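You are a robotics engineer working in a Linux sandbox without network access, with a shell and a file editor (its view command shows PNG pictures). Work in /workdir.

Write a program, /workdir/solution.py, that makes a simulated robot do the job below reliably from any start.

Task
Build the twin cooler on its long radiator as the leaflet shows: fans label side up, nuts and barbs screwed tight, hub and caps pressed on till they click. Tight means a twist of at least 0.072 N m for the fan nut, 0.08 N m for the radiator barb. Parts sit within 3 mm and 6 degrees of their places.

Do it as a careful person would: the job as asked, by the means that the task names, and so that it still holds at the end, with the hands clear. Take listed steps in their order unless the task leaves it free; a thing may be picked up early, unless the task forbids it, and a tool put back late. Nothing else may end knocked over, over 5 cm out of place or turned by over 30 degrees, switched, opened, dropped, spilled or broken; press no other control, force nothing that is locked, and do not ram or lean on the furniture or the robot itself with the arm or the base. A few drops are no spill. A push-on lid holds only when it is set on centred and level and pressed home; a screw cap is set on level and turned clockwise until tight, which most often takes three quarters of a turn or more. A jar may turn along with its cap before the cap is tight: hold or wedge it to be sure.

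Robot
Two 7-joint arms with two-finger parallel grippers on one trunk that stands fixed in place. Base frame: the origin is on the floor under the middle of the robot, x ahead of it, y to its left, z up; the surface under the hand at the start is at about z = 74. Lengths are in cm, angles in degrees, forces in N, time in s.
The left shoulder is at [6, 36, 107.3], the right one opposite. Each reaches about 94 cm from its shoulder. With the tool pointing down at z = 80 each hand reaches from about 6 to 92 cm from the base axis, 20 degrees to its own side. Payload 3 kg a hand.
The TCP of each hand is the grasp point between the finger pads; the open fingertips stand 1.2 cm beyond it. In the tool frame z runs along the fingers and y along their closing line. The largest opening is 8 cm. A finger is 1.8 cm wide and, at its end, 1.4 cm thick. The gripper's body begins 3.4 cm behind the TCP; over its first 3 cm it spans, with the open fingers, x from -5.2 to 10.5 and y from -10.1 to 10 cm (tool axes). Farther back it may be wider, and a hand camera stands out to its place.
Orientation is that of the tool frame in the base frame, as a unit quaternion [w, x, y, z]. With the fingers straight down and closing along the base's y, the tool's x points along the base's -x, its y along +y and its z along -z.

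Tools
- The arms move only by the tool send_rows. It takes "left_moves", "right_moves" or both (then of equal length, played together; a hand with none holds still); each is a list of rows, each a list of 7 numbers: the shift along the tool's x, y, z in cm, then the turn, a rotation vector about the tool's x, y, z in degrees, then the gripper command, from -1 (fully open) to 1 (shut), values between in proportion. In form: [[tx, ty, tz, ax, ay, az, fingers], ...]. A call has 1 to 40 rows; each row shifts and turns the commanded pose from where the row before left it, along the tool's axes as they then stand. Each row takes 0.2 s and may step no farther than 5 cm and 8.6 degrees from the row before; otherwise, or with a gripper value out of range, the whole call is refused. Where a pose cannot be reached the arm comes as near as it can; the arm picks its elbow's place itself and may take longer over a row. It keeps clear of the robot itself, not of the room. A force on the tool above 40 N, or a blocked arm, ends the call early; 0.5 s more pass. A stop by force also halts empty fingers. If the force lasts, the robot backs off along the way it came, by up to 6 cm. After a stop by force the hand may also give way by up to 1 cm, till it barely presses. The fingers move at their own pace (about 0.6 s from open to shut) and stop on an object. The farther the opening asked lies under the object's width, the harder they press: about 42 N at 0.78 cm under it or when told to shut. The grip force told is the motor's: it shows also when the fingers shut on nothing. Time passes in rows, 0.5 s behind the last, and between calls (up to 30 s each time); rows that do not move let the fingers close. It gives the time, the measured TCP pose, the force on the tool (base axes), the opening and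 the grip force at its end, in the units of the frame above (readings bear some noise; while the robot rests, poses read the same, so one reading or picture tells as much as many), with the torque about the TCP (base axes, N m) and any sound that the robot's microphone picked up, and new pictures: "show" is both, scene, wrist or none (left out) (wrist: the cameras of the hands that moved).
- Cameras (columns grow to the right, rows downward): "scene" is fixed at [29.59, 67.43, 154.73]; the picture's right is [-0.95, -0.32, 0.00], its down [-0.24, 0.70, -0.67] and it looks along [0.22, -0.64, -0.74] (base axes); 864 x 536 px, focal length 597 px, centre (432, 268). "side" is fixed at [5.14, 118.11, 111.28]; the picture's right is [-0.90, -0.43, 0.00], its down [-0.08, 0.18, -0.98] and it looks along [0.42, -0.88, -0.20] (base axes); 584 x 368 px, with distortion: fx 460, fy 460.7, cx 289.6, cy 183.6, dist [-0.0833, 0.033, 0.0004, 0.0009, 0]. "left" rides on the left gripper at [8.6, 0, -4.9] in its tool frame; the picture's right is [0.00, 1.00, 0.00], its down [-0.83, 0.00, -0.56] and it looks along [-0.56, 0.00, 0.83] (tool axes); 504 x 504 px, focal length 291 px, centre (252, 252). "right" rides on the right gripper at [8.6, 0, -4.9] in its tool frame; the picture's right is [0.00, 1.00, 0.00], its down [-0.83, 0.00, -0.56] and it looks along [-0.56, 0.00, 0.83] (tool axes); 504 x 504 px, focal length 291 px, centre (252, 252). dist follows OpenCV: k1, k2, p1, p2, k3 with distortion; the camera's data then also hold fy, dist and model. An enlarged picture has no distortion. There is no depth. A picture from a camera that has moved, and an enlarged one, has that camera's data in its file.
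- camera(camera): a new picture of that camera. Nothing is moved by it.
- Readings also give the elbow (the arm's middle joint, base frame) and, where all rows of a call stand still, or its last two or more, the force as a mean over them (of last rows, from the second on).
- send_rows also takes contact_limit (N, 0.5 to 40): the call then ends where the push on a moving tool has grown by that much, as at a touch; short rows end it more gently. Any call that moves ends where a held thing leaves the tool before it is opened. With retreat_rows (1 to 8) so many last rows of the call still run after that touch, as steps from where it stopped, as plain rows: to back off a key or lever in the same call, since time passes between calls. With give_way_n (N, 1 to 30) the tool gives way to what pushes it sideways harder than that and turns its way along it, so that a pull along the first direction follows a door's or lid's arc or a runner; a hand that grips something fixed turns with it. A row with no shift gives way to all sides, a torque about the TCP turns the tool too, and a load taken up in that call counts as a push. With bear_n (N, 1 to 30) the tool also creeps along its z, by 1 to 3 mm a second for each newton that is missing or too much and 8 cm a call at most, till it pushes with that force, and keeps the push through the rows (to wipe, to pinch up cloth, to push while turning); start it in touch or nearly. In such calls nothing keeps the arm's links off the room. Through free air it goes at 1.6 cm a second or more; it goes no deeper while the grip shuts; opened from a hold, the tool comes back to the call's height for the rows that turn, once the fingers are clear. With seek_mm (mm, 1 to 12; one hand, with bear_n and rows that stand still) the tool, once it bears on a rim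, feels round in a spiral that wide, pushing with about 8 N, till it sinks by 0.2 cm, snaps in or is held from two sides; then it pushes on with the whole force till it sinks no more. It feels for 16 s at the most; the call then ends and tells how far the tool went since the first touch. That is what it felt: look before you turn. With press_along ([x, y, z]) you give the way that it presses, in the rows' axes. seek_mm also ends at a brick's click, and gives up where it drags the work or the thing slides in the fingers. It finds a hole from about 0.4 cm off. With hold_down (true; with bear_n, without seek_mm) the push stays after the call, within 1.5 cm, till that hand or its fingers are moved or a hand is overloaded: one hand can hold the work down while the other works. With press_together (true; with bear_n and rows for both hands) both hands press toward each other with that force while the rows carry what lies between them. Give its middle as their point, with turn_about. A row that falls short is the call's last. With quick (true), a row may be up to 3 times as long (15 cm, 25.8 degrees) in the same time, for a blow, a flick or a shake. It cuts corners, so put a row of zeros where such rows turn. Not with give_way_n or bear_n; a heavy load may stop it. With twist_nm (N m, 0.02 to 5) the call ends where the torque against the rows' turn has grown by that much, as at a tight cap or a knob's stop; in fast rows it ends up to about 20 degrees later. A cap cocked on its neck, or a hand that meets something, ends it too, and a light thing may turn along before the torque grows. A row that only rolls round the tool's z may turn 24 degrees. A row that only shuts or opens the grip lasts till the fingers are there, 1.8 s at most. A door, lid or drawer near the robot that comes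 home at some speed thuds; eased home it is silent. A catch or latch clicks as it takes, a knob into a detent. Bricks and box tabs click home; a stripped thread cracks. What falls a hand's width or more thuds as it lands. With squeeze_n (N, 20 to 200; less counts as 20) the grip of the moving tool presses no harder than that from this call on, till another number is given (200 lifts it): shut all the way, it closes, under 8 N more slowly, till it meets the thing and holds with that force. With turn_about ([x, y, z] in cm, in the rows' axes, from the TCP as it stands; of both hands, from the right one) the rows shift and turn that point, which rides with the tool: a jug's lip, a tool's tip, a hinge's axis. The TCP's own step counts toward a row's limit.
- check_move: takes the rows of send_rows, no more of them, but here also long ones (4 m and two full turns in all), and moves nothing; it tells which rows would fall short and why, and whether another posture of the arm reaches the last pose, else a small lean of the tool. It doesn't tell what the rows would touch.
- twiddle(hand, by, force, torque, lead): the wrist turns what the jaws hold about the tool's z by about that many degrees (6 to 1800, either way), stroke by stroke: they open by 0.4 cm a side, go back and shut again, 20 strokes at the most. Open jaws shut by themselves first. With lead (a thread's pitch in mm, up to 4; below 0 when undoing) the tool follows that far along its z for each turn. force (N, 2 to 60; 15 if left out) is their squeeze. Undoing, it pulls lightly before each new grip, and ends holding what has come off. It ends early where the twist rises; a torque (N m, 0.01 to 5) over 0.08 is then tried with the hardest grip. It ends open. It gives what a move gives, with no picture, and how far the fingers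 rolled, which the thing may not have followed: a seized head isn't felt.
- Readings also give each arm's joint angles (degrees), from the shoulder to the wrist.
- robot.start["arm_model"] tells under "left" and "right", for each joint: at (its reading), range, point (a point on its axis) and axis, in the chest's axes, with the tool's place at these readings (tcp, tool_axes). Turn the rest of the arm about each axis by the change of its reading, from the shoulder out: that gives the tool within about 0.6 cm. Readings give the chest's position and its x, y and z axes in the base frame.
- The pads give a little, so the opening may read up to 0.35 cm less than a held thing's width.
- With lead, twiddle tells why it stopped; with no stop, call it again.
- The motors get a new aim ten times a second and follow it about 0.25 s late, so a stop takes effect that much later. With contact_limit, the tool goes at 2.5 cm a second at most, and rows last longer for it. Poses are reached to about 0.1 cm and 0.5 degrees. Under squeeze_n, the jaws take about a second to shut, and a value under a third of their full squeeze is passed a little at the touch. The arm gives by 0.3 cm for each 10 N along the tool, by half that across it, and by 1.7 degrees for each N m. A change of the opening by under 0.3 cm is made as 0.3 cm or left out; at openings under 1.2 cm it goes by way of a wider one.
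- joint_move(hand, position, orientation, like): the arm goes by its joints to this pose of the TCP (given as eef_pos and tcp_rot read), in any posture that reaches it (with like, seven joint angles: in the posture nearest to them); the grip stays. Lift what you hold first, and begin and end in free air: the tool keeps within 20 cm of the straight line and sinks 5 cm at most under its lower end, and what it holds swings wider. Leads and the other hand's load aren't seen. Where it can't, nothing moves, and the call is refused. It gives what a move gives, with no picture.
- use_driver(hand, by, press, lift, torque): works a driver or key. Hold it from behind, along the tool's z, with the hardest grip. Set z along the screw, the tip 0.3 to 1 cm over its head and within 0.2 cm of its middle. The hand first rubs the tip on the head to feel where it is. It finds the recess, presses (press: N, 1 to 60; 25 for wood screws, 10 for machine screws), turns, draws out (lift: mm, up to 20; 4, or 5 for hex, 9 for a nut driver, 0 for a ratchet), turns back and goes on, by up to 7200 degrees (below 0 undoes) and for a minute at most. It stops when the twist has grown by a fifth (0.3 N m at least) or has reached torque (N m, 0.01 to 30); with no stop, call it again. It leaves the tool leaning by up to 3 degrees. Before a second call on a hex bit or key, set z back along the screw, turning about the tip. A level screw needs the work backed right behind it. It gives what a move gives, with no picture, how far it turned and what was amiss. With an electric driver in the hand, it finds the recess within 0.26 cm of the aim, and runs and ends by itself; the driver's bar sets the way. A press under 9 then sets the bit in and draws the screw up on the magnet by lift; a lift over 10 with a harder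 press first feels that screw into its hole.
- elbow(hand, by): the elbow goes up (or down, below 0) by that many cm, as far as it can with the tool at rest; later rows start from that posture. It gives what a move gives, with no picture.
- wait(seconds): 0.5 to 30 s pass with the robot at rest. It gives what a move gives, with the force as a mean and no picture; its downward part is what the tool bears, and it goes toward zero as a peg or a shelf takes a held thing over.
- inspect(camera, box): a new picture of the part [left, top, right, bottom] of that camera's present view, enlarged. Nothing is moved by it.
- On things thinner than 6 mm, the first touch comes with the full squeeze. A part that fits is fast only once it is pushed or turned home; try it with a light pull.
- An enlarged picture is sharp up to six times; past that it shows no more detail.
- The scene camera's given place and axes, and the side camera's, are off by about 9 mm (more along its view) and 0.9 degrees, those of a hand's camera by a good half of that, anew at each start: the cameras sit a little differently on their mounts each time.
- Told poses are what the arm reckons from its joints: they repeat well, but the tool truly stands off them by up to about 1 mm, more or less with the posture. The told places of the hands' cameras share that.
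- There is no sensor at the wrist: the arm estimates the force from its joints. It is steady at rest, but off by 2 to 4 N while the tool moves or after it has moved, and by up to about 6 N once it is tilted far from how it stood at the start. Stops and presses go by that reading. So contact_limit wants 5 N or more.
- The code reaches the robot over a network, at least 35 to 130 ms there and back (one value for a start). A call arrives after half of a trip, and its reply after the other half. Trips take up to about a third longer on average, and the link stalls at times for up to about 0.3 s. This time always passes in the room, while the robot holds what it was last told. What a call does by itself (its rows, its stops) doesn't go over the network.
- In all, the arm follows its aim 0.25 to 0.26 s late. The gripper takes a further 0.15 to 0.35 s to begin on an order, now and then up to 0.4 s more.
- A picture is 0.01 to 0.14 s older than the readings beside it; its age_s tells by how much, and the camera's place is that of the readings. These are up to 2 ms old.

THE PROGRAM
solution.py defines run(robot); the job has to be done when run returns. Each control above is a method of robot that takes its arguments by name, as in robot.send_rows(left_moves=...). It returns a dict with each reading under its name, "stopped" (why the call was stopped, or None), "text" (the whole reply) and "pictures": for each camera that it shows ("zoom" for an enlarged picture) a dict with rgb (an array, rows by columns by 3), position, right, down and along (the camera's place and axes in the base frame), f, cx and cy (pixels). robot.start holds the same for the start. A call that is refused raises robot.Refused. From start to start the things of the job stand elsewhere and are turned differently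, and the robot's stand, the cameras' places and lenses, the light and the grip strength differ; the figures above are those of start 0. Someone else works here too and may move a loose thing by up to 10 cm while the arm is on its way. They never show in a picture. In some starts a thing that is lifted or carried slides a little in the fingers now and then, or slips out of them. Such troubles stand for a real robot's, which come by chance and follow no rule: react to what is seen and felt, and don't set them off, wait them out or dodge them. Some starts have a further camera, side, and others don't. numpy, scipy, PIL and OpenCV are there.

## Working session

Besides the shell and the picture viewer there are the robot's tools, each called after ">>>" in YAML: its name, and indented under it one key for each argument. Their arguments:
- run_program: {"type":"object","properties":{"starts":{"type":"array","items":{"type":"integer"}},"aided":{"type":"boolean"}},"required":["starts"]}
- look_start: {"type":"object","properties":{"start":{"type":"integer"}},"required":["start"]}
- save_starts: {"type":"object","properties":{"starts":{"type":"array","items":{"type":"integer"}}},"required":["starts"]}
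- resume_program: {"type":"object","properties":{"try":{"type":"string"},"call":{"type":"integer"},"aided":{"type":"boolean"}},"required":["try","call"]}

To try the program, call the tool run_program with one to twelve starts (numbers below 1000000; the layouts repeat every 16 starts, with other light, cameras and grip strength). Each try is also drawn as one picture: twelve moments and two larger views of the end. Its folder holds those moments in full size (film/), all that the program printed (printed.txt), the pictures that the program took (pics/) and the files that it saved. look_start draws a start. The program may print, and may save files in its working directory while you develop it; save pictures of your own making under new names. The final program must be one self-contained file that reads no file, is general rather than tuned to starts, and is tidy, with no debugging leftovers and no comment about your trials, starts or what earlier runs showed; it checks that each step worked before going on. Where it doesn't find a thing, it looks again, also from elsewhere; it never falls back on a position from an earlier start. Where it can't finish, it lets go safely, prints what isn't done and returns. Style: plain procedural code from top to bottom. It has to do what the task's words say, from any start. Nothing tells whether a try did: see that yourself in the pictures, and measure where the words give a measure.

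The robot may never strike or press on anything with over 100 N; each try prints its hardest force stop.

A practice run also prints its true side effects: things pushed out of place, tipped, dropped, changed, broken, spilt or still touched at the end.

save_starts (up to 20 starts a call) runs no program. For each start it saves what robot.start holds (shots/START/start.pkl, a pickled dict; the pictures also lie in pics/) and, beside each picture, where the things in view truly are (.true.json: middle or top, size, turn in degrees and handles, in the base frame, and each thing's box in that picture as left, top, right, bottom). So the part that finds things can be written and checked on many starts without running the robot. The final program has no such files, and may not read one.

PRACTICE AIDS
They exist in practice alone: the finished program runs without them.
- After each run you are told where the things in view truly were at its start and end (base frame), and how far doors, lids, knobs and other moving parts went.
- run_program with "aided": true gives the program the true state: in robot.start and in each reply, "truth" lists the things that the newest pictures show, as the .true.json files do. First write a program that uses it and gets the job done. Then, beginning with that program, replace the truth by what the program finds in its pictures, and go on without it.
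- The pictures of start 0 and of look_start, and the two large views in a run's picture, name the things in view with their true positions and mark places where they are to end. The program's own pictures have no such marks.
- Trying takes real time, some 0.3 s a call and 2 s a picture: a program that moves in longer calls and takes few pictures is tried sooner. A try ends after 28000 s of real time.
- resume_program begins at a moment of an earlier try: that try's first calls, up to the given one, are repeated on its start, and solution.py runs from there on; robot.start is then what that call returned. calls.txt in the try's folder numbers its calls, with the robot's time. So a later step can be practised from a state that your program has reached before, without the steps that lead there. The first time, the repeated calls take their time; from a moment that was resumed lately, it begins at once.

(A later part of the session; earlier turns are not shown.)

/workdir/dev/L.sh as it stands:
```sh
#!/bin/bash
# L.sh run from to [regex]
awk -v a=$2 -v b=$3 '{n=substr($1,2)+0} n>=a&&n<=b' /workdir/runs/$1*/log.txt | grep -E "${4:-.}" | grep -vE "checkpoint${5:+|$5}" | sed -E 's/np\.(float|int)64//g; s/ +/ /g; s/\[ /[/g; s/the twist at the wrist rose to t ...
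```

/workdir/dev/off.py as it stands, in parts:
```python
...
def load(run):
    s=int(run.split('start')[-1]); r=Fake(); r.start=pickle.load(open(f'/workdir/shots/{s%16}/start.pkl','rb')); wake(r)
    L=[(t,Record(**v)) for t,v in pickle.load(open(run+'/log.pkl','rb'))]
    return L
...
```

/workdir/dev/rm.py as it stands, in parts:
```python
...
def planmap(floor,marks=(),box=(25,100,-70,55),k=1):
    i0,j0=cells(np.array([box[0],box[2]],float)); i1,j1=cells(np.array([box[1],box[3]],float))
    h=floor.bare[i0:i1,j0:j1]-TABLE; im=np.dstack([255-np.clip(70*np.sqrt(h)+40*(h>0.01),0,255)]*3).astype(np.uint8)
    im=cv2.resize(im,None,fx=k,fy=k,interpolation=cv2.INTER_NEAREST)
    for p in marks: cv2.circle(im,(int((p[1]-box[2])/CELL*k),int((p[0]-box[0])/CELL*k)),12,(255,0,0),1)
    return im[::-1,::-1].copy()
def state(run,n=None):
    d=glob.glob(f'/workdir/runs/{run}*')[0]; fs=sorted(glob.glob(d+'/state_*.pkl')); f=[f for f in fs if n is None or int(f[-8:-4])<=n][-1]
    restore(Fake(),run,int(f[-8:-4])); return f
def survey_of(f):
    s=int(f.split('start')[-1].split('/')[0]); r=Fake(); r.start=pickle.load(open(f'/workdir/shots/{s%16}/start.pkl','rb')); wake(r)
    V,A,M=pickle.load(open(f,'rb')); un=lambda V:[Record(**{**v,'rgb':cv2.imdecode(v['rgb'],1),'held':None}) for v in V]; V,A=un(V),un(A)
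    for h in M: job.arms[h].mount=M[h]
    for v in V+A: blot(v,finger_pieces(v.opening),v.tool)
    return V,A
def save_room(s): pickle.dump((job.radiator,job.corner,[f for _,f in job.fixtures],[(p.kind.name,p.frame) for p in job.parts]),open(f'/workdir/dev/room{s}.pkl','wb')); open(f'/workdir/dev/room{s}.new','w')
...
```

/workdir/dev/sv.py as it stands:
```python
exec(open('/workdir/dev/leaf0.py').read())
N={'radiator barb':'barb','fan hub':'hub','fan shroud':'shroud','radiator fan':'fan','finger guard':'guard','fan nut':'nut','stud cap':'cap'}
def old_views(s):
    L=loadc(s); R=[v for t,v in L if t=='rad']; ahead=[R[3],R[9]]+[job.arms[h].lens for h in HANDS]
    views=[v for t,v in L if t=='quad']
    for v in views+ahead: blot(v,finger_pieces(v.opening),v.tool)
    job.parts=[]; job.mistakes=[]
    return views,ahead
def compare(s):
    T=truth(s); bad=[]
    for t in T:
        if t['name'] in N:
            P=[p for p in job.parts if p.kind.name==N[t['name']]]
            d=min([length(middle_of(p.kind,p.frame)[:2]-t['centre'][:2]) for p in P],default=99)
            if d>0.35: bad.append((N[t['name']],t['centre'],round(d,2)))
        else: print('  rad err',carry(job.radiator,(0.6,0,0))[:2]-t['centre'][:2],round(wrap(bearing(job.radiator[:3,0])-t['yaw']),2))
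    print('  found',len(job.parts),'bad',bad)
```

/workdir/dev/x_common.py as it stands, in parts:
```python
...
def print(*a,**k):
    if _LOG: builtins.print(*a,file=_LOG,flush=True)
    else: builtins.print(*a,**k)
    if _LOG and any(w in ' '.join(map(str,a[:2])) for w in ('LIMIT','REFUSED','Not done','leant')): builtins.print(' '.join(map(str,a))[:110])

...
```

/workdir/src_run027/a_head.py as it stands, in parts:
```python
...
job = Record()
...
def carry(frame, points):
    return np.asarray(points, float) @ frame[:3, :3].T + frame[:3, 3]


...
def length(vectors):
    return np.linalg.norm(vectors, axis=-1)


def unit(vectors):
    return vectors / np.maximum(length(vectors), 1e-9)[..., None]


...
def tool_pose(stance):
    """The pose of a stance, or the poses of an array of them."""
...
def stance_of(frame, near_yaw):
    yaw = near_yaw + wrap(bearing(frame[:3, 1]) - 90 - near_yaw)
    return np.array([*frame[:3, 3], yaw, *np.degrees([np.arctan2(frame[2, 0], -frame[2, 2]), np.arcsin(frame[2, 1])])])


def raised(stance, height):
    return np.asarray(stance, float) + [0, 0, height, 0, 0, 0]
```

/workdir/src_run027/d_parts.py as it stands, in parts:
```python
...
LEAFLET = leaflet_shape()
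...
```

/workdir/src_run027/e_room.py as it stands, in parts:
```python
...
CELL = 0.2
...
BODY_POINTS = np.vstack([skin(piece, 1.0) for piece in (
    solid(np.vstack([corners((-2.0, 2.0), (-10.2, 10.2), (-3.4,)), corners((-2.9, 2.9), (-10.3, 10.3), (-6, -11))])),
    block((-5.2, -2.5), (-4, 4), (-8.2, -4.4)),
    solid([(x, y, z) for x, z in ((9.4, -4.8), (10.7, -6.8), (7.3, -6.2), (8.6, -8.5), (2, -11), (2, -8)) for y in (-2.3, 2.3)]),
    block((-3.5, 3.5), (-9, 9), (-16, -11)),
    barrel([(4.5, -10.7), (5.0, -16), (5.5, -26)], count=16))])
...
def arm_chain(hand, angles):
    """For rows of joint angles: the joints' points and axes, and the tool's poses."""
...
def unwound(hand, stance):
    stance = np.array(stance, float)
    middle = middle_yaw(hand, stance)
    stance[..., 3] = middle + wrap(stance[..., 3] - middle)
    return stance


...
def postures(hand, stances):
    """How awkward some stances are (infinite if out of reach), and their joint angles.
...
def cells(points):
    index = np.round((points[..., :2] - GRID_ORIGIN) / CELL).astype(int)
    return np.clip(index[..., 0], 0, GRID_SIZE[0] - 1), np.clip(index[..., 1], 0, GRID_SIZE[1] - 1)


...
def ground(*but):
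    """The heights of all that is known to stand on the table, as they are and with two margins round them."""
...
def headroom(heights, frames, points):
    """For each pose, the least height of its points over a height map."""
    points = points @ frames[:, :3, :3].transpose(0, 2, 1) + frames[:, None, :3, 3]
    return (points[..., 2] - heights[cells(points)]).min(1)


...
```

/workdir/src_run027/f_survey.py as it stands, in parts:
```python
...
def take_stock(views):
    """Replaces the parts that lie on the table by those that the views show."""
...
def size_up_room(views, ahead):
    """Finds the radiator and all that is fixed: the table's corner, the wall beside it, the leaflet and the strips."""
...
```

```bash
cd /workdir && cut -c1-200 runs/027_start152/log.txt | head -30; ls runs/027_start152 runs/027_start152/film | head -60
```

```text
[0] checkpoint fit
[54] radiator fits [0.628 1.058 0.629 1.058 0.624 1.058 0.875 1.058 0.628 1.058 0.625 1.058]
[54] leaflet 0.28 [ 71.285 -29.469  73.931   0.      0.      0.   ] [ 71.64  -30.201  73.876   0.062  -0.032   0.116]
[54] corner 1.319 [ 28.385 -67.969  74.      0.      0.      0.   ]
[54] strip 0.668 [50.698 18.058 73.919 -0.076 -0.152  0.155]
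[54] strip 0.615 [ 50.692 -55.101  73.992   0.098  -0.064  -0.027]
[54]   cand fan [ 58.  -42.8] 1.002 0.802 0.043
[54]   cand fan [58.2  5.2] 0.993 0.629 0.029
[54]   cand shroud [ 39.4 -27. ] 0.609 0.627 0.03
[54]   cand shroud [ 38.2 -10.2] 0.6 0.559 0.062
[54]   cand shroud [57.2  4. ] 0.245 0.339 0.041
[54]   cand shroud [ 58.4 -44.2] 0.235 0.286 0.001
[54]   cand shroud [ 50.8 -28.6] 0.224 0.205 0.006
[54]   cand guard [37.8  7.2] 0.848 0.377 0.049
[54]   cand guard [ 41.4 -43. ] 0.709 0.586 0.005
[54]   cand guard [53.2 16.6] 0.583 0.061 0.002
[54]   cand guard [70.8 13.6] 0.574 0.028 0.001
[54]   cand guard [33.8 16.4] 0.418 0.069 0.001
[54]   cand hub [64.  21.6] 0.954 0.524 89.962
[54]   cand hub [64.  23.4] 0.667 0.343 90.021
[54]   cand hub [63.8 19.8] 0.606 0.356 90.018
[54]   cand hub [ 39.2 -54.2] 0.23 0.291 90.002
[54]   cand cap [ 44.2 -54.6] 1.0 0.819 90.001
[54]   cand cap [ 43.2 -62.8] 0.996 0.745 89.999
[54]   cand cap [ 70.4 -54.6] 0.989 0.73 89.995
[54]   cand cap [ 52.2 -51.8] 0.983 0.806 90.0
[54]   cand nut [71.  13.8] 0.978 0.437 0.007
[54]   cand nut [55.6 24. ] 0.976 0.484 179.985
[54]   cand nut [34.  15.8] 0.97 0.557 89.997
[54]   cand nut [53.  16.8] 0.915 0.488 0.003
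runs/027_start152:
calls.txt
film
film.png
log.txt
pics
printed.txt
solution.py
state_0000.pkl
survey_0054.pkl
v0061_1study.jpg
v0061_2study.jpg
v0065_3hover.jpg
v0070_4grip.jpg
v0077_5grip.jpg
v0089_6study.jpg
v0089_7study.jpg
v0093_8hover.jpg
v0098_9grip.jpg

runs/027_start152/film:
00_0s.png
01_12s.png
02_23s.png
03_35s.png
04_77s.png
05_89s.png
06_95s.png
07_109s.png
08_123s.png
09_141s.png
10_167s.png
11_188s.png
```

```bash
cd /workdir && cat > dev/t152.py <<'EOF'
exec(open('/workdir/dev/rm.py').read())
V,A=survey_of('/workdir/runs/027_start152/survey_0054.pkl')
size_up_room(V,A); take_stock(V); save_room(152)
h='right'
ang=np.array([[-21.8,40.6,3.,87.1,-4.7,65.6,-185.9]])
pts,ax,tools=arm_chain(h,ang)
print('corner',job.corner[:3,3],'tool',stance_of(tools[0],180)); print(pts[0]); 
B=carry(tools[0],BODY_POINTS); i=B[:,1].argmin(); print('body min y',B[i],BODY_POINTS[i])
start=np.array([68.198,-57.467,75.512,190.269,-25.,0.]); 
for z in (0,1.5,9):
    B=carry(tool_pose(raised(start,z)),BODY_POINTS); i=B[:,1].argmin(); print('start body min y',B[i],BODY_POINTS[i])
print(postures(h,raised(start,9)[None]))
goal=np.array([-20.338,24.828,-0.,116.022,-11.429,30.208,-135.982])
first=postures(h,raised(start,9)[None])[1][0]
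way=np.linspace(first,goal,12); p,a,t=arm_chain(h,way)
for k in range(12):
    B=carry(t[k],BODY_POINTS); i=B[:,1].argmin(); print(way[k].round(0),stance_of(t[k],170).round(1),B[i].round(1),BODY_POINTS[i].round(1),'wrist',p[k,4].round(1),p[k,6].round(1), 'leaf %.1f'%headroom(ground().wide,t[k:k+1],BODY_POINTS)[0])
print(job.fixtures[1][1][:3,3], [ (pc.points.min(0),pc.points.max(0)) for pc in LEAFLET.solids])
EOF
python3 dev/t152.py | grep -v cand
```

```text
[0] radiator fits [0.628 1.058 0.629 1.058 0.624 1.058 0.875 1.058 0.628 1.058 0.625 1.058]
[0] leaflet 0.28 [ 71.285 -29.469  73.931   0.      0.      0.   ] [ 71.64  -30.201  73.876   0.062  -0.032   0.116]
[0] corner 1.319 [ 28.385 -67.969  74.      0.      0.      0.   ]
[0] strip 0.668 [50.698 18.058 73.919 -0.076 -0.152  0.155]
[0] strip 0.615 [ 50.692 -55.101  73.992   0.098  -0.064  -0.027]
corner [ 28.385 -67.969  74.   ] tool [ 68.133 -58.602  86.858 169.092 -13.368   0.409]
[[  6.01  -35.99  107.3  ]
 [  6.01  -35.99  107.3  ]
 [ 25.103 -43.631 131.289]
 [ 31.073 -45.553 125.935]
 [ 64.668 -56.858 109.014]
 [ 64.668 -56.858 109.014]
 [ 70.417 -58.971  96.586]]
body min y [ 71.465 -69.66   96.962] [  2.9  10.3 -11. ]
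start body min y [ 69.943 -67.619  82.175] [-2.9 10.3 -6. ]
start body min y [ 69.943 -67.619  83.675] [-2.9 10.3 -6. ]
start body min y [ 69.943 -67.619  91.175] [-2.9 10.3 -6. ]
(array([1.083]), array([[ -15.981,   48.841,   -0.   ,   75.993,  -11.015,   78.076, -201.779]]))
[ -16.   49.   -0.   76.  -11.   78. -202.] [ 68.2 -57.5  84.5 190.3 -25.   -0. ] [ 69.9 -67.6  91.2] [-2.9 10.3 -6. ] wrist [ 68.9 -54.  106.7] [ 72.4 -56.7  93.6] leaf 10.9
[ -16.   47.   -0.   80.  -11.   74. -196.] [ 68.3 -57.8  84.7 185.  -22.1   3.1] [ 68.6 -67.7  89.2] [-2.  10.2 -3.4] wrist [ 67.9 -54.2 106.9] [ 72.  -56.9  94. ] leaf 11.5
[ -17.   44.   -0.   83.  -11.   69. -190.] [ 68.2 -58.   85.  179.5 -18.8   5.7] [ 71.1 -67.9  88.5] [ 2.  10.2 -3.4] wrist [ 66.8 -54.3 107.1] [ 71.5 -57.1  94.4] leaf 11.4
[ -17.   42.   -0.   87.  -11.   65. -184.] [ 68.2 -58.2  85.2 173.7 -15.3   7.6] [ 69.9 -68.2  89.3] [ 2.  10.2 -3.4] wrist [ 65.6 -54.4 107.3] [ 70.9 -57.3  94.8] leaf 10.3
[ -18.   40.   -0.   91.  -11.   61. -178.] [ 68.  -58.4  85.6 167.6 -11.6   8.9] [ 70.  -68.4  92.4] [ 2.9 10.3 -6. ] wrist [ 64.3 -54.5 107.4] [ 70.3 -57.4  95.2] leaf 9.6
[ -18.   38.   -0.   94.  -11.   56. -172.] [ 67.8 -58.6  85.9 161.5  -7.7   9.5] [ 68.4 -68.5  93.1] [ 2.9 10.3 -6. ] wrist [ 63.  -54.5 107.5] [ 69.6 -57.4  95.7] leaf 9.1
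[ -18.   36.   -0.   98.  -11.   52. -166.] [ 67.6 -58.7  86.3 155.2  -3.9   9.4] [ 66.7 -68.4  93.7] [ 2.9 10.3 -6. ] wrist [ 61.7 -54.5 107.6] [ 68.9 -57.5  96.2] leaf 9.0
[ -19.   34.   -0.  101.  -11.   48. -160.] [ 67.2 -58.7  86.8 149.   -0.3   8.6] [ 65.  -68.2  94.2] [ 2.9 10.3 -6. ] wrist [ 60.3 -54.4 107.7] [ 68.  -57.5  96.7] leaf 9.1
[ -19.   31.   -0.  105.  -11.   43. -154.] [ 66.8 -58.7  87.3 142.8   3.2   7.1] [ 63.2 -67.8  94.6] [ 2.9 10.3 -6. ] wrist [ 58.8 -54.3 107.8] [ 67.2 -57.4  97.2] leaf 10.0
[ -20.   29.   -0.  109.  -11.   39. -148.] [ 66.4 -58.7  87.8 136.8   6.2   5. ] [ 61.4 -67.3  94.9] [ 2.9 10.3 -6. ] wrist [ 57.3 -54.2 107.9] [ 66.2 -57.3  97.7] leaf 12.0
[ -20.   27.   -0.  112.  -11.   35. -142.] [ 65.8 -58.6  88.3 130.9   8.9   2.5] [ 70.6 -67.1  96.8] [10.7  2.3 -6.8] wrist [ 55.8 -54.1 107.9] [ 65.1 -57.2  98.2] leaf 13.9
[ -20.   25.   -0.  116.  -11.   30. -136.] [ 65.2 -58.5  88.9 125.1  11.   -0.6] [ 68.6 -67.4  97.6] [10.7  2.3 -6.8] wrist [ 54.2 -53.9 107.9] [ 64.  -57.   98.7] leaf 16.2
[ 71.64  -30.201  73.876] [(array([  0.159, -21.   ,   0.   ]), array([16.533, 21.   , 26.459]))]
```

View /workdir/runs/027_start152/film/09_141s.png

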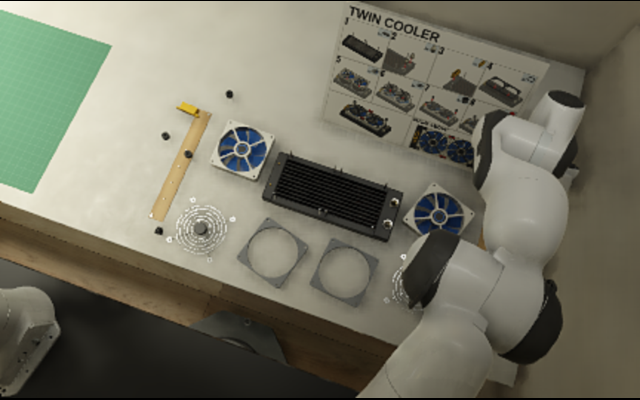

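View /workdir/runs/027_start152/film/10_167s.png

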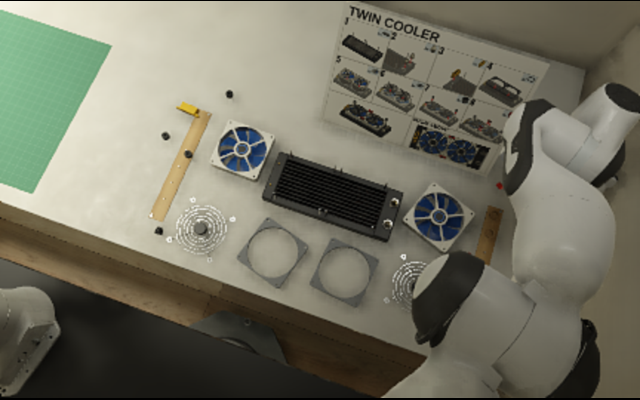

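```bash
cd /workdir && W=200 dev/L.sh 027_start154 185 198; sed -n 190,197p runs/027_start154/calls.txt; W=200 dev/L.sh 027_start154 655 667; sed -n 661,666p runs/027_start154/calls.txt; echo; grep -l "posture off" runs/*/log.txt | wc -l; grep -h "HARD joint_move" runs/*/log.txt | cut -c1-60,130-260; echo; W=200 dev/L.sh 027_start158 175 196;  sed -n 184,190p runs/027_start158/calls.txt; W=200 dev/L.sh 027_start159 1176 1196; sed -n 1185,1191p runs/027_start159/calls.txt
```

```text
[189] hover fit [72.11 -34.52 75.71 -72.93 0.07 0.03] 0.65 [0.02 -0.01 -0.03 0.07 0.11 -4.89 ]
[192] shut 1.86 2.0 [-0.02 -0.00 -0.02]
[194] grip barb 0.79 [-0.02 -0.00 -0.02 0.14 -0.43 -0.03] 0.51
[197] posture off [-13.12 10.17 0.3 -16.71 0.76 6.47 110.81] [19.62 20.62 0. 125.51 -1.16 33.92 -83.71]
[197] NOT ARRIVED right [13.41 -6.99 0.51 -0.51 -0.33 124.46] [-1.4, -1.0, -1.3] ['time: 364.9', 'heard: thud', 'stopped (right hand): the held thing left the tool; the commanded pose is now the measu
[197] SETBACK the barb slipped out
190 357.8 s send_rows
191 359.0 s send_rows
192 360.2 s send_rows
193 360.3 s camera
194 360.4 s inspect
195 361.5 s send_rows
196 362.7 s send_rows
197 364.9 s joint_move
[657] shut 2.69 2.8 [0.05 -0.00 0.01]
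[663] grip guard 0.46 [0.03 0.01 0.08 0.01 -0.2 0.10] 0.31
[666] posture off [0.94 -2.90 1.1 4.97 -0.71 -1.89 -27.55] [40.95 36.90 -0. 97.12 0.31 46.19 -9.74]
[666] NOT ARRIVED left [1.50 -2.50 0.01 0.21 0.16 29.84] [3.0, -1.6, -0.3] ['time: 1027.3', 'stopped (left hand): the held thing left the tool; the commanded pose is now the measured one']
[666] SETBACK the guard slipped out
661 1021.4 s inspect
662 1021.5 s inspect
663 1021.5 s inspect
664 1022.6 s send_rows
665 1023.7 s send_rows
666 1027.3 s joint_move

14
[101] HARD joint_move stopped (right hand): the force on the; the command L [-28.9 -61.2  -0.6 159.   -0.5  82.3   0.8] R [ -21.8   40.6    3.    87.1   -4.7   65.6 -185.9]

[182] ends 0.51 0.29
[182] study barb 0.51 0.18 [43.62 -45.87 74.95] 89.97
[182] study barb 0.51 0.18 [43.62 -45.87 74.95] 89.97
[182] plan barb [('right', 0)] right ('right', 'turn', (1), (6.27))
[186] hover turn [42.16 -46.60 75.89 26.51 -31. 0. ] 0.41 [0. -0.01 0.00 -0.21 0.10 3.60]
[188] HARD send_rows stopped in row 1 (right hand): the force on the tool passed its limit at 40 N (the readings are from after the stop); th L [-28.9 -61.6 -0.6 159.2 -0.4 82.1 1. ] R [-20.7 19.8 3.3
[188] NOT ARRIVED right [0.00 -0.02 -0.01 0.13 0.04 -0.03] [-1.4, -1.8, -0.5] ['time: 354.1', "right joints allow a turn about the tool's z of: [350.0, -50.0]", 'stops so far: 1, the hardest at 40 N',
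[189] shut 1.86 2.0 [-0.00 -0.02 -0.01]
[191] grip barb 0.53 [0.15 0.02 -0.07 -0.19 -1.28 -1.42] 91.25
184 348.3 s joint_move
185 351.0 s send_rows
186 351.1 s inspect
187 352.6 s send_rows
188 354.1 s send_rows
189 355.3 s send_rows
190 355.4 s camera
[1183] ends 0.81 0.67 0.2 -0.08
[1183] study cap 0.81 0.10 [48.85 -25.43 74.54] 89.99
[1183] study cap 0.81 0.10 [48.85 -25.43 74.54] 89.99
[1183] plan cap [('left', 0), ('right', 0)] right ('right', 'shift', (2), (10.98))
[1187] hover shift [48.11 -25.2 75.51 57.80 -30. 0. ] 0.81 [0.00 -0.00 -0.00 -0.22 0.00 2.65]
[1189] HARD send_rows stopped in row 1 (right hand): the force on the tool passed its limit at 40 N (the readings are from after the stop); th L [-28.8 -61.3 -0.6 159.1 -0.6 82.3 0.8] R [14.1 24.7 0.8
[1189] NOT ARRIVED right [0.01 -0.04 -0.03 0.00 -0.08 0.26] [-0.9, 0.8, -0.2] ['time: 2395.9', "right joints allow a turn about the tool's z of: [340.0, -60.0]", 'stops so far: 1, the hardest at 40 N'
[1190] shut 1.46 1.5 [0.01 -0.05 0.02]
[1192] grip cap 0.69 [-0.32 0.02 0.14 0.04 -0.49 -0.29] 90.17
1185 2389.7 s joint_move
1186 2392.9 s send_rows
1187 2393.0 s inspect
1188 2394.6 s send_rows
1189 2395.9 s send_rows
1190 2397.2 s send_rows
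1191 2397.3 s camera
```

```bash
cd /workdir && cat > dev/t158.py <<'EOF'
exec(open('/workdir/dev/rm.py').read())
for run,n,ang in (('027_start158',188,[-20.7,19.8,3.3,149.9,121.6,23.6,-164.1]),('027_start159',1189,[14.1,24.7,0.8,141.,112.8,21.4,-153.1])):
    print(state(run,n)); h='right'; ang=np.array([ang]); fl=ground()
    p,a,t=arm_chain(h,ang); print(stance_of(t[0],0)); print(np.c_[p[0],a[0]])
    B=carry(t[0],BODY_POINTS); r=B[:,2]-fl.bare[cells(B)]; i=r.argmin(); print('body',r[i],B[i],BODY_POINTS[i])
    # distance from hand body to forearm line
    e,w=p[0,3],p[0,4]; u=unit(e-w)
    for name,(A,Bq) in dict(line=(w,e),bulge=(w+6*a[0,5],w+6*a[0,5]+12*u)).items():
        s=np.clip((B-A)@unit(Bq-A),0,length(Bq-A)); d=length(B-A-s[:,None]*unit(Bq-A)); m=BODY_POINTS[:,2]>-12; i=np.flatnonzero(m)[d[m].argmin()]; print(name,d[i],BODY_POINTS[i],s[i])
    print(job.arms[h].model.range)
EOF
python3 dev/t158.py; ls runs/027_start158/film runs/027_start159/film
```

```text
/workdir/runs/027_start158/state_0142.pkl
[ 42.088 -46.626  75.868  26.524 -31.009  -0.078]
[[  6.    -36.02  107.31    0.      0.      1.   ]
 [  6.    -36.02  107.31    0.354   0.935   0.   ]
 [ 16.012 -39.802 137.039   0.317  -0.12    0.941]
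 [ 23.43  -42.095 134.252   0.302   0.953   0.019]
 [ 37.938 -45.958  97.96    0.177  -0.036  -0.984]
 [ 37.938 -45.958  97.96    0.639  -0.756   0.142]
 [ 37.467 -48.912  84.436   0.461   0.229  -0.857]]
body 1.1360992078659393 [ 31.64  -49.271  75.136] [ 9.4  2.3 -4.8]
line 10.074229082918169 [ -4.355   1.148 -11.583] 0.0
bulge 10.95433770367022 [ -4.234  -1.754 -11.583] 0.0
[[-164.  164.]
 [ -99.   99.]
 [-164.  164.]
 [   6.  174.]
 [-164.  164.]
 [ -33.  179.]
 [-209.  119.]]
/workdir/runs/027_start159/state_1175.pkl
[ 48.167 -25.261  75.548  57.61  -30.081   0.09 ]
[[  6.01  -36.    107.3     0.      0.      1.   ]
 [  6.01  -36.    107.3    -0.244   0.97    0.   ]
 [ 18.814 -32.785 136.009   0.405   0.102   0.908]
 [ 26.058 -30.846 132.559  -0.256   0.967   0.006]
 [ 42.903 -26.181  97.394   0.237   0.069  -0.969]
 [ 42.903 -26.181  97.394   0.963  -0.147   0.225]
 [ 45.489 -29.508  84.196   0.267   0.424  -0.865]]
body 0.985904003416735 [ 44.462 -35.393  74.986] [ 9.4 -2.3 -4.8]
line 10.081568793701486 [ -3.891   2.268 -11.583] 0.0
bulge 10.981467080313477 [ -4.583   0.    -11.583] 0.0
[[-164.  164.]
 [ -99.   99.]
 [-164.  164.]
 [   6.  174.]
 [-164.  164.]
 [ -33.  179.]
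 [-209.  119.]]
runs/027_start158/film:
00_0s.png
01_79s.png
02_135s.png
03_214s.png
04_348s.png
05_545s.png
06_878s.png
07_1089s.png
08_1353s.png
09_1685s.png
10_2078s.png
11_2483s.png

runs/027_start159/film:
00_0s.png
01_81s.png
02_136s.png
03_222s.png
04_372s.png
05_580s.png
06_932s.png
07_1174s.png
08_1449s.png
09_1785s.png
10_2210s.png
11_2608s.png
```

```bash
cd /workdir && cat > dev/t158.py <<'EOF'
exec(open('/workdir/dev/rm.py').read())
state('027_start158',188); h='right'
def sv(ang):
    p,a,t=arm_chain(h,np.array([ang],float)); J=np.concatenate([np.cross(a[0],t[0,:3,3]-p[0])/100,a[0]],1).T
    P=np.linalg.pinv(J.T)  # wrench per torque
    return np.linalg.svd(J)[1][-1].round(3), np.linalg.norm(P[:3],2).round(2)
for ang in ([-20.7,19.8,3.3,149.9,121.6,23.6,-164.1],[14.1,24.7,0.8,141.,112.8,21.4,-153.1],[-8.5,31.4,2.5,110.9,44.4,44.8,-120.3],[-21.8,40.6,3.,87.1,-4.7,65.6,-185.9],[19.62,20.62,0,125.51,-1.16,33.92,-83.71],[0,60,0,40,0,80,0],[0,20,0,150,90,22,0],[0,20,0,150,60,22,0],[0,20,0,150,90,35,0],[0,20,0,150,90,50,0]):
    print(ang,sv(ang))
EOF
python3 dev/t158.py; cat > dev/tp.py <<'EOF'
exec(open('/workdir/dev/rm.py').read())
import re
state('027_start158',188)
rows=[]
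for f in sorted(glob.glob('/workdir/runs/02[47]_*/log.txt')):
    L=open(f).read().split('\n'); hand=None
    for i,l in enumerate(L):
        m=re.match(r"\[\d+\] plan \w+ .*\] (left|right) ",l)
        if m: hand=m[1]
        m=re.match(r"\[(\d+)\] (hover \w+|set) \[([^\]]*)\]",l)
        if m and hand:
            st=np.array(m[3].split(),float); job.corner=None; c,ang=postures(hand,st[None]); ang=ang[0]
            if abs(ang[4])>75: rows.append((f.split('/')[3],m[1],m[2],hand,st.round(0).tolist(),ang.round(0).tolist(),round(c[0],2)))
for r in rows: print(*r)
EOF
python3 dev/tp.py | cut -c1-170 | head -60
```

```text
[-20.7, 19.8, 3.3, 149.9, 121.6, 23.6, -164.1] (np.float64(0.128), np.float64(7.1))
[14.1, 24.7, 0.8, 141.0, 112.8, 21.4, -153.1] (np.float64(0.129), np.float64(6.91))
[-8.5, 31.4, 2.5, 110.9, 44.4, 44.8, -120.3] (np.float64(0.189), np.float64(5.08))
[-21.8, 40.6, 3.0, 87.1, -4.7, 65.6, -185.9] (np.float64(0.141), np.float64(6.86))
[19.62, 20.62, 0, 125.51, -1.16, 33.92, -83.71] (np.float64(0.21), np.float64(4.61))
[0, 60, 0, 40, 0, 80, 0] (np.float64(0.033), np.float64(29.81))
[0, 20, 0, 150, 90, 22, 0] (np.float64(0.114), np.float64(8.06))
[0, 20, 0, 150, 60, 22, 0] (np.float64(0.124), np.float64(7.39))
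[0, 20, 0, 150, 90, 35, 0] (np.float64(0.153), np.float64(6.12))
[0, 20, 0, 150, 90, 50, 0] (np.float64(0.189), np.float64(5.14))
024_start128 204 hover turn right [43.0, -14.0, 76.0, 142.0, 47.0, 0.0] [42.0, 25.0, 0.0, 142.0, -88.0, 46.0, -18.0] 0.73
024_start128 225 hover turn right [43.0, -16.0, 76.0, 142.0, 47.0, 0.0] [41.0, 25.0, 0.0, 143.0, -90.0, 46.0, -17.0] 0.75
024_start129 217 hover turn right [46.0, -46.0, 76.0, 50.0, -31.0, 0.0] [-3.0, 23.0, -14.0, 145.0, 93.0, 33.0, -154.0] 1.04
024_start129 1107 hover turn right [72.0, -37.0, 75.0, -120.0, 47.0, 0.0] [-5.0, 47.0, -3.0, 102.0, 82.0, 45.0, 44.0] 0.71
024_start129 1203 hover turn right [43.0, -8.0, 75.0, 180.0, 47.0, 0.0] [43.0, 27.0, 0.0, 140.0, -127.0, 39.0, -14.0] 1.06
024_start130 68 hover turn right [40.0, -35.0, 76.0, 80.0, -31.0, 0.0] [-3.0, 19.0, -0.0, 154.0, 84.0, 31.0, -165.0] 1.25
024_start130 160 hover shift right [54.0, -49.0, 76.0, 102.0, 45.0, 0.0] [-7.0, 31.0, 0.0, 132.0, -90.0, 42.0, -25.0] 0.75
024_start130 188 hover turn right [30.0, -12.0, 75.0, 151.0, 47.0, 0.0] [61.0, 22.0, 0.0, 152.0, -85.0, 47.0, -8.0] 0.95
024_start130 279 hover turn left [49.0, 33.0, 76.0, -31.0, -31.0, 0.0] [5.0, 24.0, 0.0, 141.0, 135.0, 18.0, -159.0] 2.0
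024_start130 1143 hover turn right [64.0, -30.0, 76.0, 169.0, 47.0, 0.0] [6.0, 37.0, 0.0, 119.0, -149.0, 25.0, -17.0] 2.43
024_start131 143 hover turn left [70.0, 44.0, 75.0, -120.0, 47.0, 0.0] [-2.0, 44.0, 0.0, 108.0, -91.0, 38.0, -40.0] 0.76
024_start132 1265 hover shift right [45.0, -53.0, 75.0, 128.0, 45.0, 0.0] [-3.0, 25.0, -14.0, 146.0, -141.0, 34.0, -2.0] 1.78
024_start132 1292 hover turn right [47.0, -39.0, 76.0, 60.0, -31.0, 0.0] [-6.0, 23.0, -0.0, 144.0, 92.0, 28.0, -155.0] 1.11
024_start133 204 hover turn right [50.0, -44.0, 76.0, 62.0, -31.0, 0.0] [-4.0, 27.0, -10.0, 138.0, 81.0, 35.0, -151.0] 0.85
024_start133 1190 hover turn right [32.0, -50.0, 76.0, 43.0, -31.0, 0.0] [7.0, 20.0, -38.0, 161.0, 100.0, 42.0, -170.0] 1.74
024_start135 110 set right [70.0, -48.0, 76.0, 120.0, 47.0, -0.0] [-6.0, 44.0, 0.0, 107.0, -95.0, 36.0, -41.0] 0.82
024_start137 119 set left [50.0, 4.0, 76.0, -180.0, 47.0, -0.0] [40.0, 33.0, -0.0, 128.0, -122.0, 34.0, -23.0] 1.13
024_start137 222 hover turn right [71.0, -32.0, 76.0, 140.0, 47.0, 0.0] [6.0, 44.0, 0.0, 107.0, -101.0, 33.0, -41.0] 1.01
024_start137 338 hover turn left [59.0, -0.0, 75.0, -160.0, 41.0, 0.0] [38.0, 44.0, 0.0, 107.0, -83.0, 34.0, -48.0] 0.81
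024_start139 200 hover turn right [57.0, -40.0, 76.0, 33.0, -25.0, 0.0] [-1.0, 30.0, -0.0, 130.0, 98.0, 14.0, -129.0] 1.75
024_start140 69 hover turn right [52.0, -67.0, 75.0, 106.0, 41.0, 0.0] [4.0, 43.0, -37.0, 121.0, -109.0, 12.0, -18.0] inf
024_start140 325 hover turn left [63.0, 18.0, 76.0, -134.0, 41.0, -0.0] [23.0, 40.0, 0.0, 114.0, -79.0, 38.0, -42.0] 0.66
024_start140 1187 hover turn right [50.0, -55.0, 75.0, 99.0, 47.0, 0.0] [-3.0, 31.0, -11.0, 135.0, -96.0, 38.0, -20.0] 0.89
024_start140 1255 hover turn right [34.0, -45.0, 76.0, 6.0, -31.0, 0.0] [-4.0, 16.0, -13.0, 162.0, 150.0, 30.0, -171.0] 2.98
027_start144 181 hover pry right [45.0, -56.0, 76.0, 111.0, 50.0, 0.0] [-3.0, 26.0, -14.0, 144.0, -121.0, 39.0, -8.0] 1.12
027_start144 1081 hover turn right [41.0, -40.0, 75.0, 123.0, 47.0, 0.0] [6.0, 21.0, -0.0, 155.0, -114.0, 45.0, -5.0] 1.32
027_start146 68 hover turn right [40.0, -35.0, 76.0, 80.0, -31.0, 0.0] [-3.0, 19.0, -0.0, 154.0, 84.0, 31.0, -165.0] 1.26
027_start146 271 hover turn left [49.0, 33.0, 76.0, -30.0, -31.0, 0.0] [5.0, 24.0, 0.0, 140.0, 136.0, 18.0, -159.0] 2.05
027_start147 1179 hover turn right [62.0, -25.0, 75.0, -99.0, 47.0, 0.0] [2.0, 39.0, -0.0, 117.0, 79.0, 47.0, 33.0] 0.66
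027_start148 1209 hover shift right [45.0, -53.0, 76.0, 128.0, 45.0, 0.0] [-3.0, 25.0, -14.0, 146.0, -141.0, 34.0, -2.0] 1.79
027_start148 1236 hover turn right [48.0, -39.0, 76.0, 60.0, -31.0, 0.0] [-6.0, 23.0, -0.0, 144.0, 92.0, 28.0, -155.0] 1.13
027_start149 1175 hover turn right [32.0, -50.0, 76.0, 43.0, -31.0, 0.0] [7.0, 20.0, -38.0, 161.0, 100.0, 42.0, -170.0] 1.74
027_start151 110 set right [70.0, -48.0, 76.0, 120.0, 47.0, -0.0] [-6.0, 44.0, 0.0, 107.0, -94.0, 36.0, -41.0] 0.81
027_start151 525 hover shift right [89.0, -56.0, 77.0, 19.0, -24.0, 0.0] [9.0, 92.0, -70.0, 43.0, 101.0, 61.0, -60.0] inf
027_start151 1423 hover turn right [69.0, -47.0, 76.0, 120.0, 41.0, 0.0] [-6.0, 44.0, -1.0, 107.0, -86.0, 31.0, -48.0] 0.96
027_start154 1085 hover turn right [54.0, -44.0, 76.0, 113.0, 47.0, 0.0] [-1.0, 30.0, 0.0, 135.0, -99.0, 43.0, -21.0] 0.82
027_start155 157 hover turn right [57.0, -40.0, 76.0, 33.0, -25.0, 0.0] [-1.0, 30.0, -0.0, 130.0, 98.0, 14.0, -129.0] 1.75
027_start155 958 hover turn right [43.0, -2.0, 75.0, 180.0, 47.0, 0.0] [48.0, 31.0, -0.0, 134.0, -117.0, 38.0, -19.0] 0.98
027_start155 1292 hover shift right [61.0, -50.0, 75.0, 110.0, 45.0, 0.0] [-6.0, 36.0, -2.0, 121.0, -93.0, 38.0, -32.0] 0.79
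027_start158 186 hover turn right [42.0, -47.0, 76.0, 27.0, -31.0, 0.0] [-4.0, 20.0, -12.0, 151.0, 120.0, 28.0, -159.0] 1.65
027_start159 1057 hover turn right [33.0, -14.0, 75.0, 160.0, 47.0, 0.0] [53.0, 22.0, -0.0, 154.0, -102.0, 46.0, -6.0] 1.17
027_start159 1187 hover shift right [48.0, -25.0, 76.0, 58.0, -30.0, 0.0] [15.0, 25.0, 0.0, 141.0, 113.0, 22.0, -153.0] 1.56
027_start159 1215 hover turn right [58.0, -25.0, 75.0, -109.0, 47.0, 0.0] [4.0, 34.0, -0.0, 127.0, 94.0, 42.0, 27.0] 0.78
027_start159 1282 hover turn right [38.0, -36.0, 75.0, 114.0, 47.0, 0.0] [16.0, 21.0, 0.0, 156.0, -95.0, 47.0, -4.0] 1.19
```

```bash
cd /workdir && cat > dev/t158.py <<'EOF'
exec(open('/workdir/dev/rm.py').read())
ims=[]
for run,n,ang in (('027_start158',188,[-20.7,19.8,3.3,149.9,121.6,23.6,-164.1]),('027_start159',1189,[14.1,24.7,0.8,141.,112.8,21.4,-153.1])):
    print(state(run,n)); h='right'; ang=np.array([ang]); fl=ground()
    p,a,t=arm_chain(h,ang); B=carry(t[0],BODY_POINTS)
    box=(20,70,-65,-15); k=2
    im=planmap(fl,box=box,k=k)[::-1,::-1].copy()
    for b in B[B[:,2]<80]:
        cv2.circle(im,(int((b[1]-box[2])/CELL*k),int((b[0]-box[0])/CELL*k)),1,(255,0,0) if b[2]<76.5 else (0,0,255),-1)
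    ims.append(im[::-1,::-1]); print([f[:3,3] for _,f in job.fixtures])
cv2.imwrite('pics/a.png',np.hstack(ims)[...,::-1])
EOF
python3 dev/t158.py; sed -n 125,173p src/d_parts.py
```

```text
/workdir/runs/027_start158/state_0142.pkl
[array([ 33.084, -62.808,  74.   ]), array([ 74.649, -13.597,  74.123]), array([ 55.55, -49.94,  74.  ]), array([55.44 , 23.035, 74.   ])]
/workdir/runs/027_start159/state_1175.pkl
[array([ 23.14 , -52.918,  74.   ]), array([65.997,  2.723, 73.943]), array([ 45.479, -39.999,  74.   ]), array([45.594, 32.953, 74.   ])]
    """The leaning board with its ruled lines, and the foot behind it."""
    lines = [((1.6, y, 0), (27.9, y, 0), (0, 1, 0)) for y in (-20.3, 0, 20.3)]
    lines += [((10.3, y, 0), (27.9, y, 0), (0, 1, 0)) for y in (-10.15, 10.15)]
    lines += [((x, -20.3, 0), (x, 20.3, 0), (1, 0, 0)) for x in (1.6, 10.3, 19.1, 27.9)]
    board = carry(SLOPE, corners((0.3, 31.2), (-21, 21), (0,)))
    return shape([solid(np.vstack([board, board * [1, 1, 0]]), sign=None)],
                 [side for line in lines for side in wire(line_mark(*carry(SLOPE, line)), 0.15)])


def strip_shape(cups):
    return shape([block((-14.5, 14.5), (-1.8, 1.8), (0, 0.4), sign=-1)]
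                 + [barrel([(0.18, 0.4), (0.18, 0.95)], (x, 0), 8, sign=None) for x in (-9.3, -5.1, -0.9, 3.3)]
                 + [barrel([(1.1, 0.4), (1.1, 1.15)], (x, 0), 16, sign=None) for x in cups], tone="yellow")


LEAFLET = leaflet_shape()
STRIPS = strip_shape(cups=()), strip_shape(cups=(8.0, 12.5))
WALL = block((-40, 90), (-20, -2.2), (0, 90))
UNSEEN = block((50, 120), (-90, 80), (TABLE, TABLE + 28))

PAD_EDGES = (((0.682, 0.1, 1.169), (0.692, 0.88, 1.18), (0, 0, 1)),
             ((0.867, 0.94, 0.85), (0.875, 0.936, -0.42), (0, 1, 0)),
             ((0.75, 0.798, -0.526), (-0.8, 0.796, -0.528), (0, 1, 0)),
             ((-0.896, 0.1, -0.468), (-0.908, 0.72, -0.479), (-1, 0, 0)))


def pads_shape(view):
    """The dark pads' edges in the tool's axes, from the camera's drawn place."""
    marks = []
    for mirror in np.array([(1, 1, 1), (1, -1, 1)]):
        for *ends, across in PAD_EDGES:
            ends = (np.array(ends) + [0, view.opening / 2, 0]) * mirror - DRAWN_MOUNT[:3, 3]
            marks.append(line_mark(*ends, across * mirror, 1))
    return shape([], marks)


def finger_pieces(width):
    """The pads and fingers in the tool frame."""
    pieces = []
    for side in (-1, 1):
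        def section(half, inner, outer, z):
            return corners((-half, half), (side * (width / 2 + inner), side * (width / 2 + outer)), (z,))
        pieces.append(solid(np.vstack([section(0.93, -0.03, 1.45, -0.53), section(0.93, -0.03, 1.45, 1.0),
                                       section(0.75, -0.03, 1.45, 1.22)]), sign=None))
        pieces.append(solid(np.vstack([section(0.95, 0.75, 1.6, -0.5), section(1.1, 1.6, 2.7, -2.3)]), sign=None))
        pieces.append(solid(np.vstack([section(1.1, 1.4, 2.7, -2.3), section(1.15, -0.1, 2.7, -4.0)]), sign=None))
    return pieces
```

View /workdir/pics/a.png

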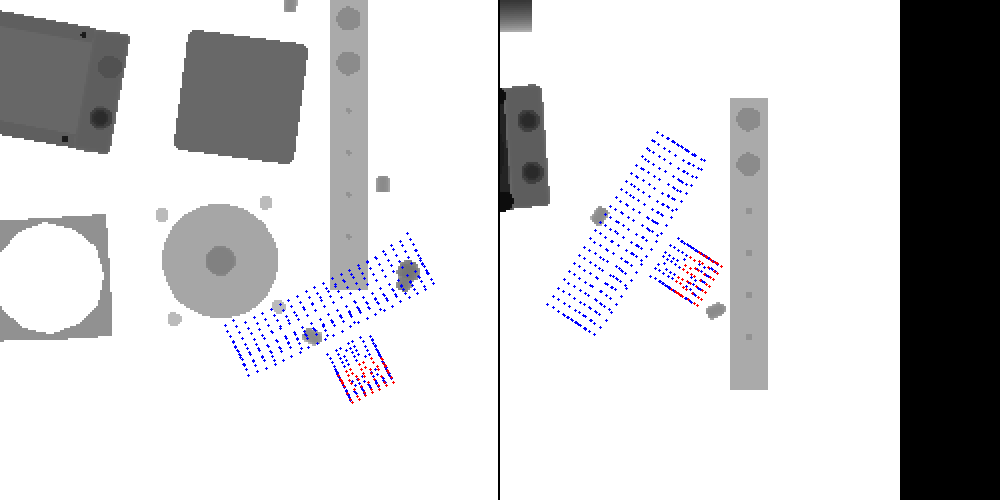

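```bash
cd /workdir && cat > dev/t154.py <<'EOF'
exec(open('/workdir/dev/rm.py').read())
state('027_start154',197); h='right'
for z in (84,85,86):
    first=postures(h,unwound(h,np.array([[72.11,-34.52,z,-72.93,0,0]])))[1][0]
    goal=np.array([19.62,20.62,0.,125.51,-1.16,33.92,-83.71]); now=goal+[-13.12,10.17,0.3,-16.71,0.76,6.47,110.81]
    print(first,now,(now-first)/(goal-first))
EOF
python3 dev/t154.py; grep -h -B3 "posture off" runs/02[1-7]*/log.txt | grep -v checkpoint | cut -c1-210 | grep -E "posture off|hover" | head -40; python3 - <<'EOF'
import json,glob
for f in sorted(glob.glob('/workdir/runs/027_start152/pics/*.json'))[-4:]:
    print(f, str(json.load(open(f)))[:400])
EOF
```

```text
[  1.276  36.694   0.    101.28   -0.002  42.033  74.217] [  6.5   30.79   0.3  108.8   -0.4   40.39  27.1 ] [ 2.848e-01  3.673e-01 -2.156e+16  3.104e-01  3.436e-01  2.026e-01  2.983e-01]
[  1.276  35.641   0.    101.377  -0.002  42.99   74.217] [  6.5   30.79   0.3  108.8   -0.4   40.39  27.1 ] [ 2.848e-01  3.229e-01 -1.836e+15  3.076e-01  3.438e-01  2.867e-01  2.983e-01]
[  1.276  34.613  -0.    101.427  -0.002  43.967  74.217] [  6.5   30.79   0.3  108.8   -0.4   40.39  27.1 ] [2.848e-01 2.732e-01 4.969e+16 3.061e-01 3.439e-01 3.561e-01 2.983e-01]
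[139] posture off [-6.552 -0.065  6.7    0.326 -0.13  -0.547  0.257] [ 14.052  -1.435  -0.    145.774   0.13   35.647  93.943]
[140] posture off [-7.601  0.02   7.6    0.133 -0.297 -0.166 -0.039] [ 15.801   1.58   -0.    140.067  -8.903  46.366 -33.561]
[195] posture off [ 10.186   0.029 -10.     -0.025   0.645   0.152  -0.492] [-27.986   1.471  -0.    156.025 -24.945  16.848  68.292]
[259] posture off [-7.178  0.017  7.2    0.014 -0.275 -0.167  0.258] [ 14.978  -1.517  -0.    145.986  -8.625  35.367  91.742]
[260] posture off [-9.032  0.03   9.     0.146 -0.625 -0.306  0.589] [ 16.832   3.57   -0.    136.854 -11.575  52.106 -29.589]
[307] posture off [10.148 -0.007 -9.9    0.024  1.127  0.039 -0.677] [-28.048   1.507  -0.    155.976 -24.927  16.861  68.277]
[432] hover fit [ 50.674  -6.781  75.32  -87.198  -0.      0.004] 0.73 [ 0.022 -0.027 -0.006  0.085  0.003 -0.011]
[443] posture off [-0.426 -4.881  2.     8.763 -2.054 -3.589 19.92 ] [  39.226   55.081   -0.      65.237    0.154   59.489 -141.92 ]
[84] posture off [-11.214  -0.002  11.1    -0.035  -0.603   0.069   0.403] [ 14.814   2.402  -0.    138.635  -3.697  48.631 -13.503]
[85] posture off [-9.883  0.095  9.8   -0.175  0.237  0.153 -0.303] [ 13.583  -1.595   0.    146.175   4.263  34.947  99.103]
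[248] posture off [-10.906   0.064  11.     -0.047  -0.097  -0.046   0.174] [ -3.894   0.936  -0.    113.847  -2.203  99.146  -3.574]
[82] posture off [-6.066 -0.007  6.1    0.013 -0.33  -0.155  0.449] [ 14.166  -1.493   0.    145.787  -0.97   35.755  94.951]
[175] posture off [-6.668 -0.102  6.6    0.189  0.279 -0.468 -0.19 ] [ 14.868  -1.898   0.    146.711  -8.579  34.068  80.59 ]
[176] posture off [-8.363  0.088  8.2   -0.002 -0.11  -0.08  -0.099] [ 19.163   0.612  -0.    142.502 -29.69   44.28  -58.101]
[866] posture off [ 8.461  0.076 -8.6   -0.049 -0.675  0.09   0.17 ] [ -9.961  -1.576   0.    158.249  -0.125  23.31   84.03 ]
[1046] posture off [ 7.853 -0.002 -7.7    0.022  0.66  -0.092 -0.235] [ -5.553   2.502   0.    152.678  -0.16   24.792  81.135]
[1119] posture off [-8.641 -0.068  8.7    0.097 -0.843  0.113  0.677] [ 19.341   3.068  -0.    138.303 -23.357  51.087 -44.977]
[1264] posture off [-10.891  -0.008  10.9     0.006  -0.664   0.096   0.516] [ 14.791   2.408   0.    138.594  -3.536  48.704 -12.916]
[1265] posture off [-10.35   -0.016  10.4    -0.202   0.604   0.242  -0.264] [ 14.85   -1.784  -0.    146.602  -8.604  34.158  81.664]
[1272] hover turn [ 45.221 -45.489  75.498  63.169  41.      0.   ] 0.58 [-0.046 -0.026 -0.039 -0.085  0.004 -8.743]
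[1280] posture off [ 8.663 -0.08  -8.6    0.13   0.755 -0.012 -0.205] [  -4.063    2.68    -0.     145.37    42.045   48.412 -137.195]
[1297] hover turn [ 48.268 -32.108  75.495   8.617  47.      0.   ] 0.863 [-0.015  0.013 -0.036  0.018  0.13  14.547]
[1305] posture off [ 6.437  0.071 -6.4   -0.073  0.741  0.214 -0.172] [  -4.137    3.729   -0.     145.073   42.159   48.086 -137.528]
[1322] hover turn [ 47.877 -32.045  75.465  97.624  47.      0.   ] 0.87 [-0.    -0.032 -0.032 -0.202  0.084 22.866]
[1330] posture off [ 6.379  0.162 -6.4   -0.17   0.354  0.347 -0.284] [  -4.179    2.938   -0.     144.97    41.346   48.953 -136.416]
[1345] posture off [ 7.018  0.02  -6.9    0.188  1.165 -0.333 -1.007] [  5.282   2.68    0.    152.412   0.035  24.933 -35.093]
[1386] posture off [-16.023  -0.176  16.      0.225   0.737  -0.257  -0.622] [ 14.023  -1.424   0.    145.775   0.063  35.657  91.322]
[1388] posture off [ 6.328 -0.131 -6.3    0.112  0.549 -0.347 -0.358] [ -2.828   4.031   0.    151.988 -37.149  50.747 -26.042]
[67] posture off [-7.191  0.061  7.4   -0.068 -0.144  0.092  0.356] [ 14.991  -1.261   0.    145.468  -8.456  36.308  99.344]
[80] posture off [-6.186 -0.031  6.3   -0.053 -0.015 -0.034  0.24 ] [ -4.214   1.131   0.    114.453  -2.385  98.334  -3.84 ]
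[125] posture off [-7.992  0.055  8.    -0.054  0.149  0.065  0.033] [ 14.992  -1.255  -0.    145.454  -8.449  36.335  99.567]
[436] posture off [ 17.406  -0.104 -17.5     0.119   0.198   0.035  -0.253] [ -3.706   0.604   0.    115.781  -2.098  97.565  -3.347]
[1364] hover fit [ 59.987 -41.759  75.738 -86.655  -0.008   0.023] 0.892 [  0.096  -0.021  -0.006   0.02   -0.056 -21.632]
[1372] posture off [-24.866  -7.196   0.4    13.539  -0.419  -6.476 146.071] [ 20.166  27.096   0.    114.461   0.519  38.576 -75.471]
[281] posture off [  3.822  44.613  -2.1   -23.721  -0.297 -21.895 -55.07 ] [ -2.522 -64.113  -0.    160.121  -0.003  83.995  -2.53 ]
[744] posture off [  7.952  21.921   1.    -15.732  -0.297  -6.892 -29.646] [ -2.452 -64.121  -0.    160.132  -0.003  83.992  -2.454]
[101] posture off [ -1.462  15.772   3.    -28.922   6.729  35.392 -49.918] [ -20.338   24.828   -0.     116.022  -11.429   30.208 -135.982]
[189] hover fit [ 72.118 -34.527  75.717 -72.93    0.073   0.032] 0.658 [ 0.024 -0.016 -0.032  0.079  0.11  -4.89 ]
[197] posture off [-13.126  10.178   0.3   -16.718   0.76    6.475 110.816] [ 19.626  20.622   0.    125.518  -1.16   33.925 -83.716]
[654] hover fit [  39.663   -8.21    75.78  -221.242   -0.062    0.014] 0.492 [-0.055  0.07   0.034  0.027  0.035  0.082]
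/workdir/runs/027_start152/pics/104_zoom.json {'position': [56.75, -57.36, 87.51], 'right': [0.0757, 0.9971, -0.0041], 'down': [0.7132, -0.0513, 0.6991], 'along': [0.6969, -0.0559, -0.715], 'f': 1128.4, 'cx': 263.6, 'cy': 259.8, 'age_s': 0.044}
/workdir/runs/027_start152/pics/109_zoom.json {'position': [77.89, -55.75, 80.1], 'right': [0.1792, -0.9838, 0.0046], 'down': [-0.5085, -0.0886, 0.8566], 'along': [-0.8422, -0.1559, -0.5161], 'f': 873.2, 'cx': 273.0, 'cy': 138.0, 'age_s': 0.046}
/workdir/runs/027_start152/pics/114_right.json {'position': [77.95, -55.8, 76.21], 'right': [0.1791, -0.9838, -0.0028], 'down': [-0.4995, -0.0933, 0.8613], 'along': [-0.8476, -0.1529, -0.5081], 'f': 291.1, 'cx': 252.0, 'cy': 252.0, 'age_s': 0.028}
/workdir/runs/027_start152/pics/115_zoom.json {'position': [77.95, -55.8, 76.21], 'right': [0.1791, -0.9839, -0.0028], 'down': [-0.4995, -0.0933, 0.8613], 'along': [-0.8476, -0.1528, -0.5082], 'f': 905.5, 'cx': 276.9, 'cy': -248.9, 'age_s': 0.052}
```

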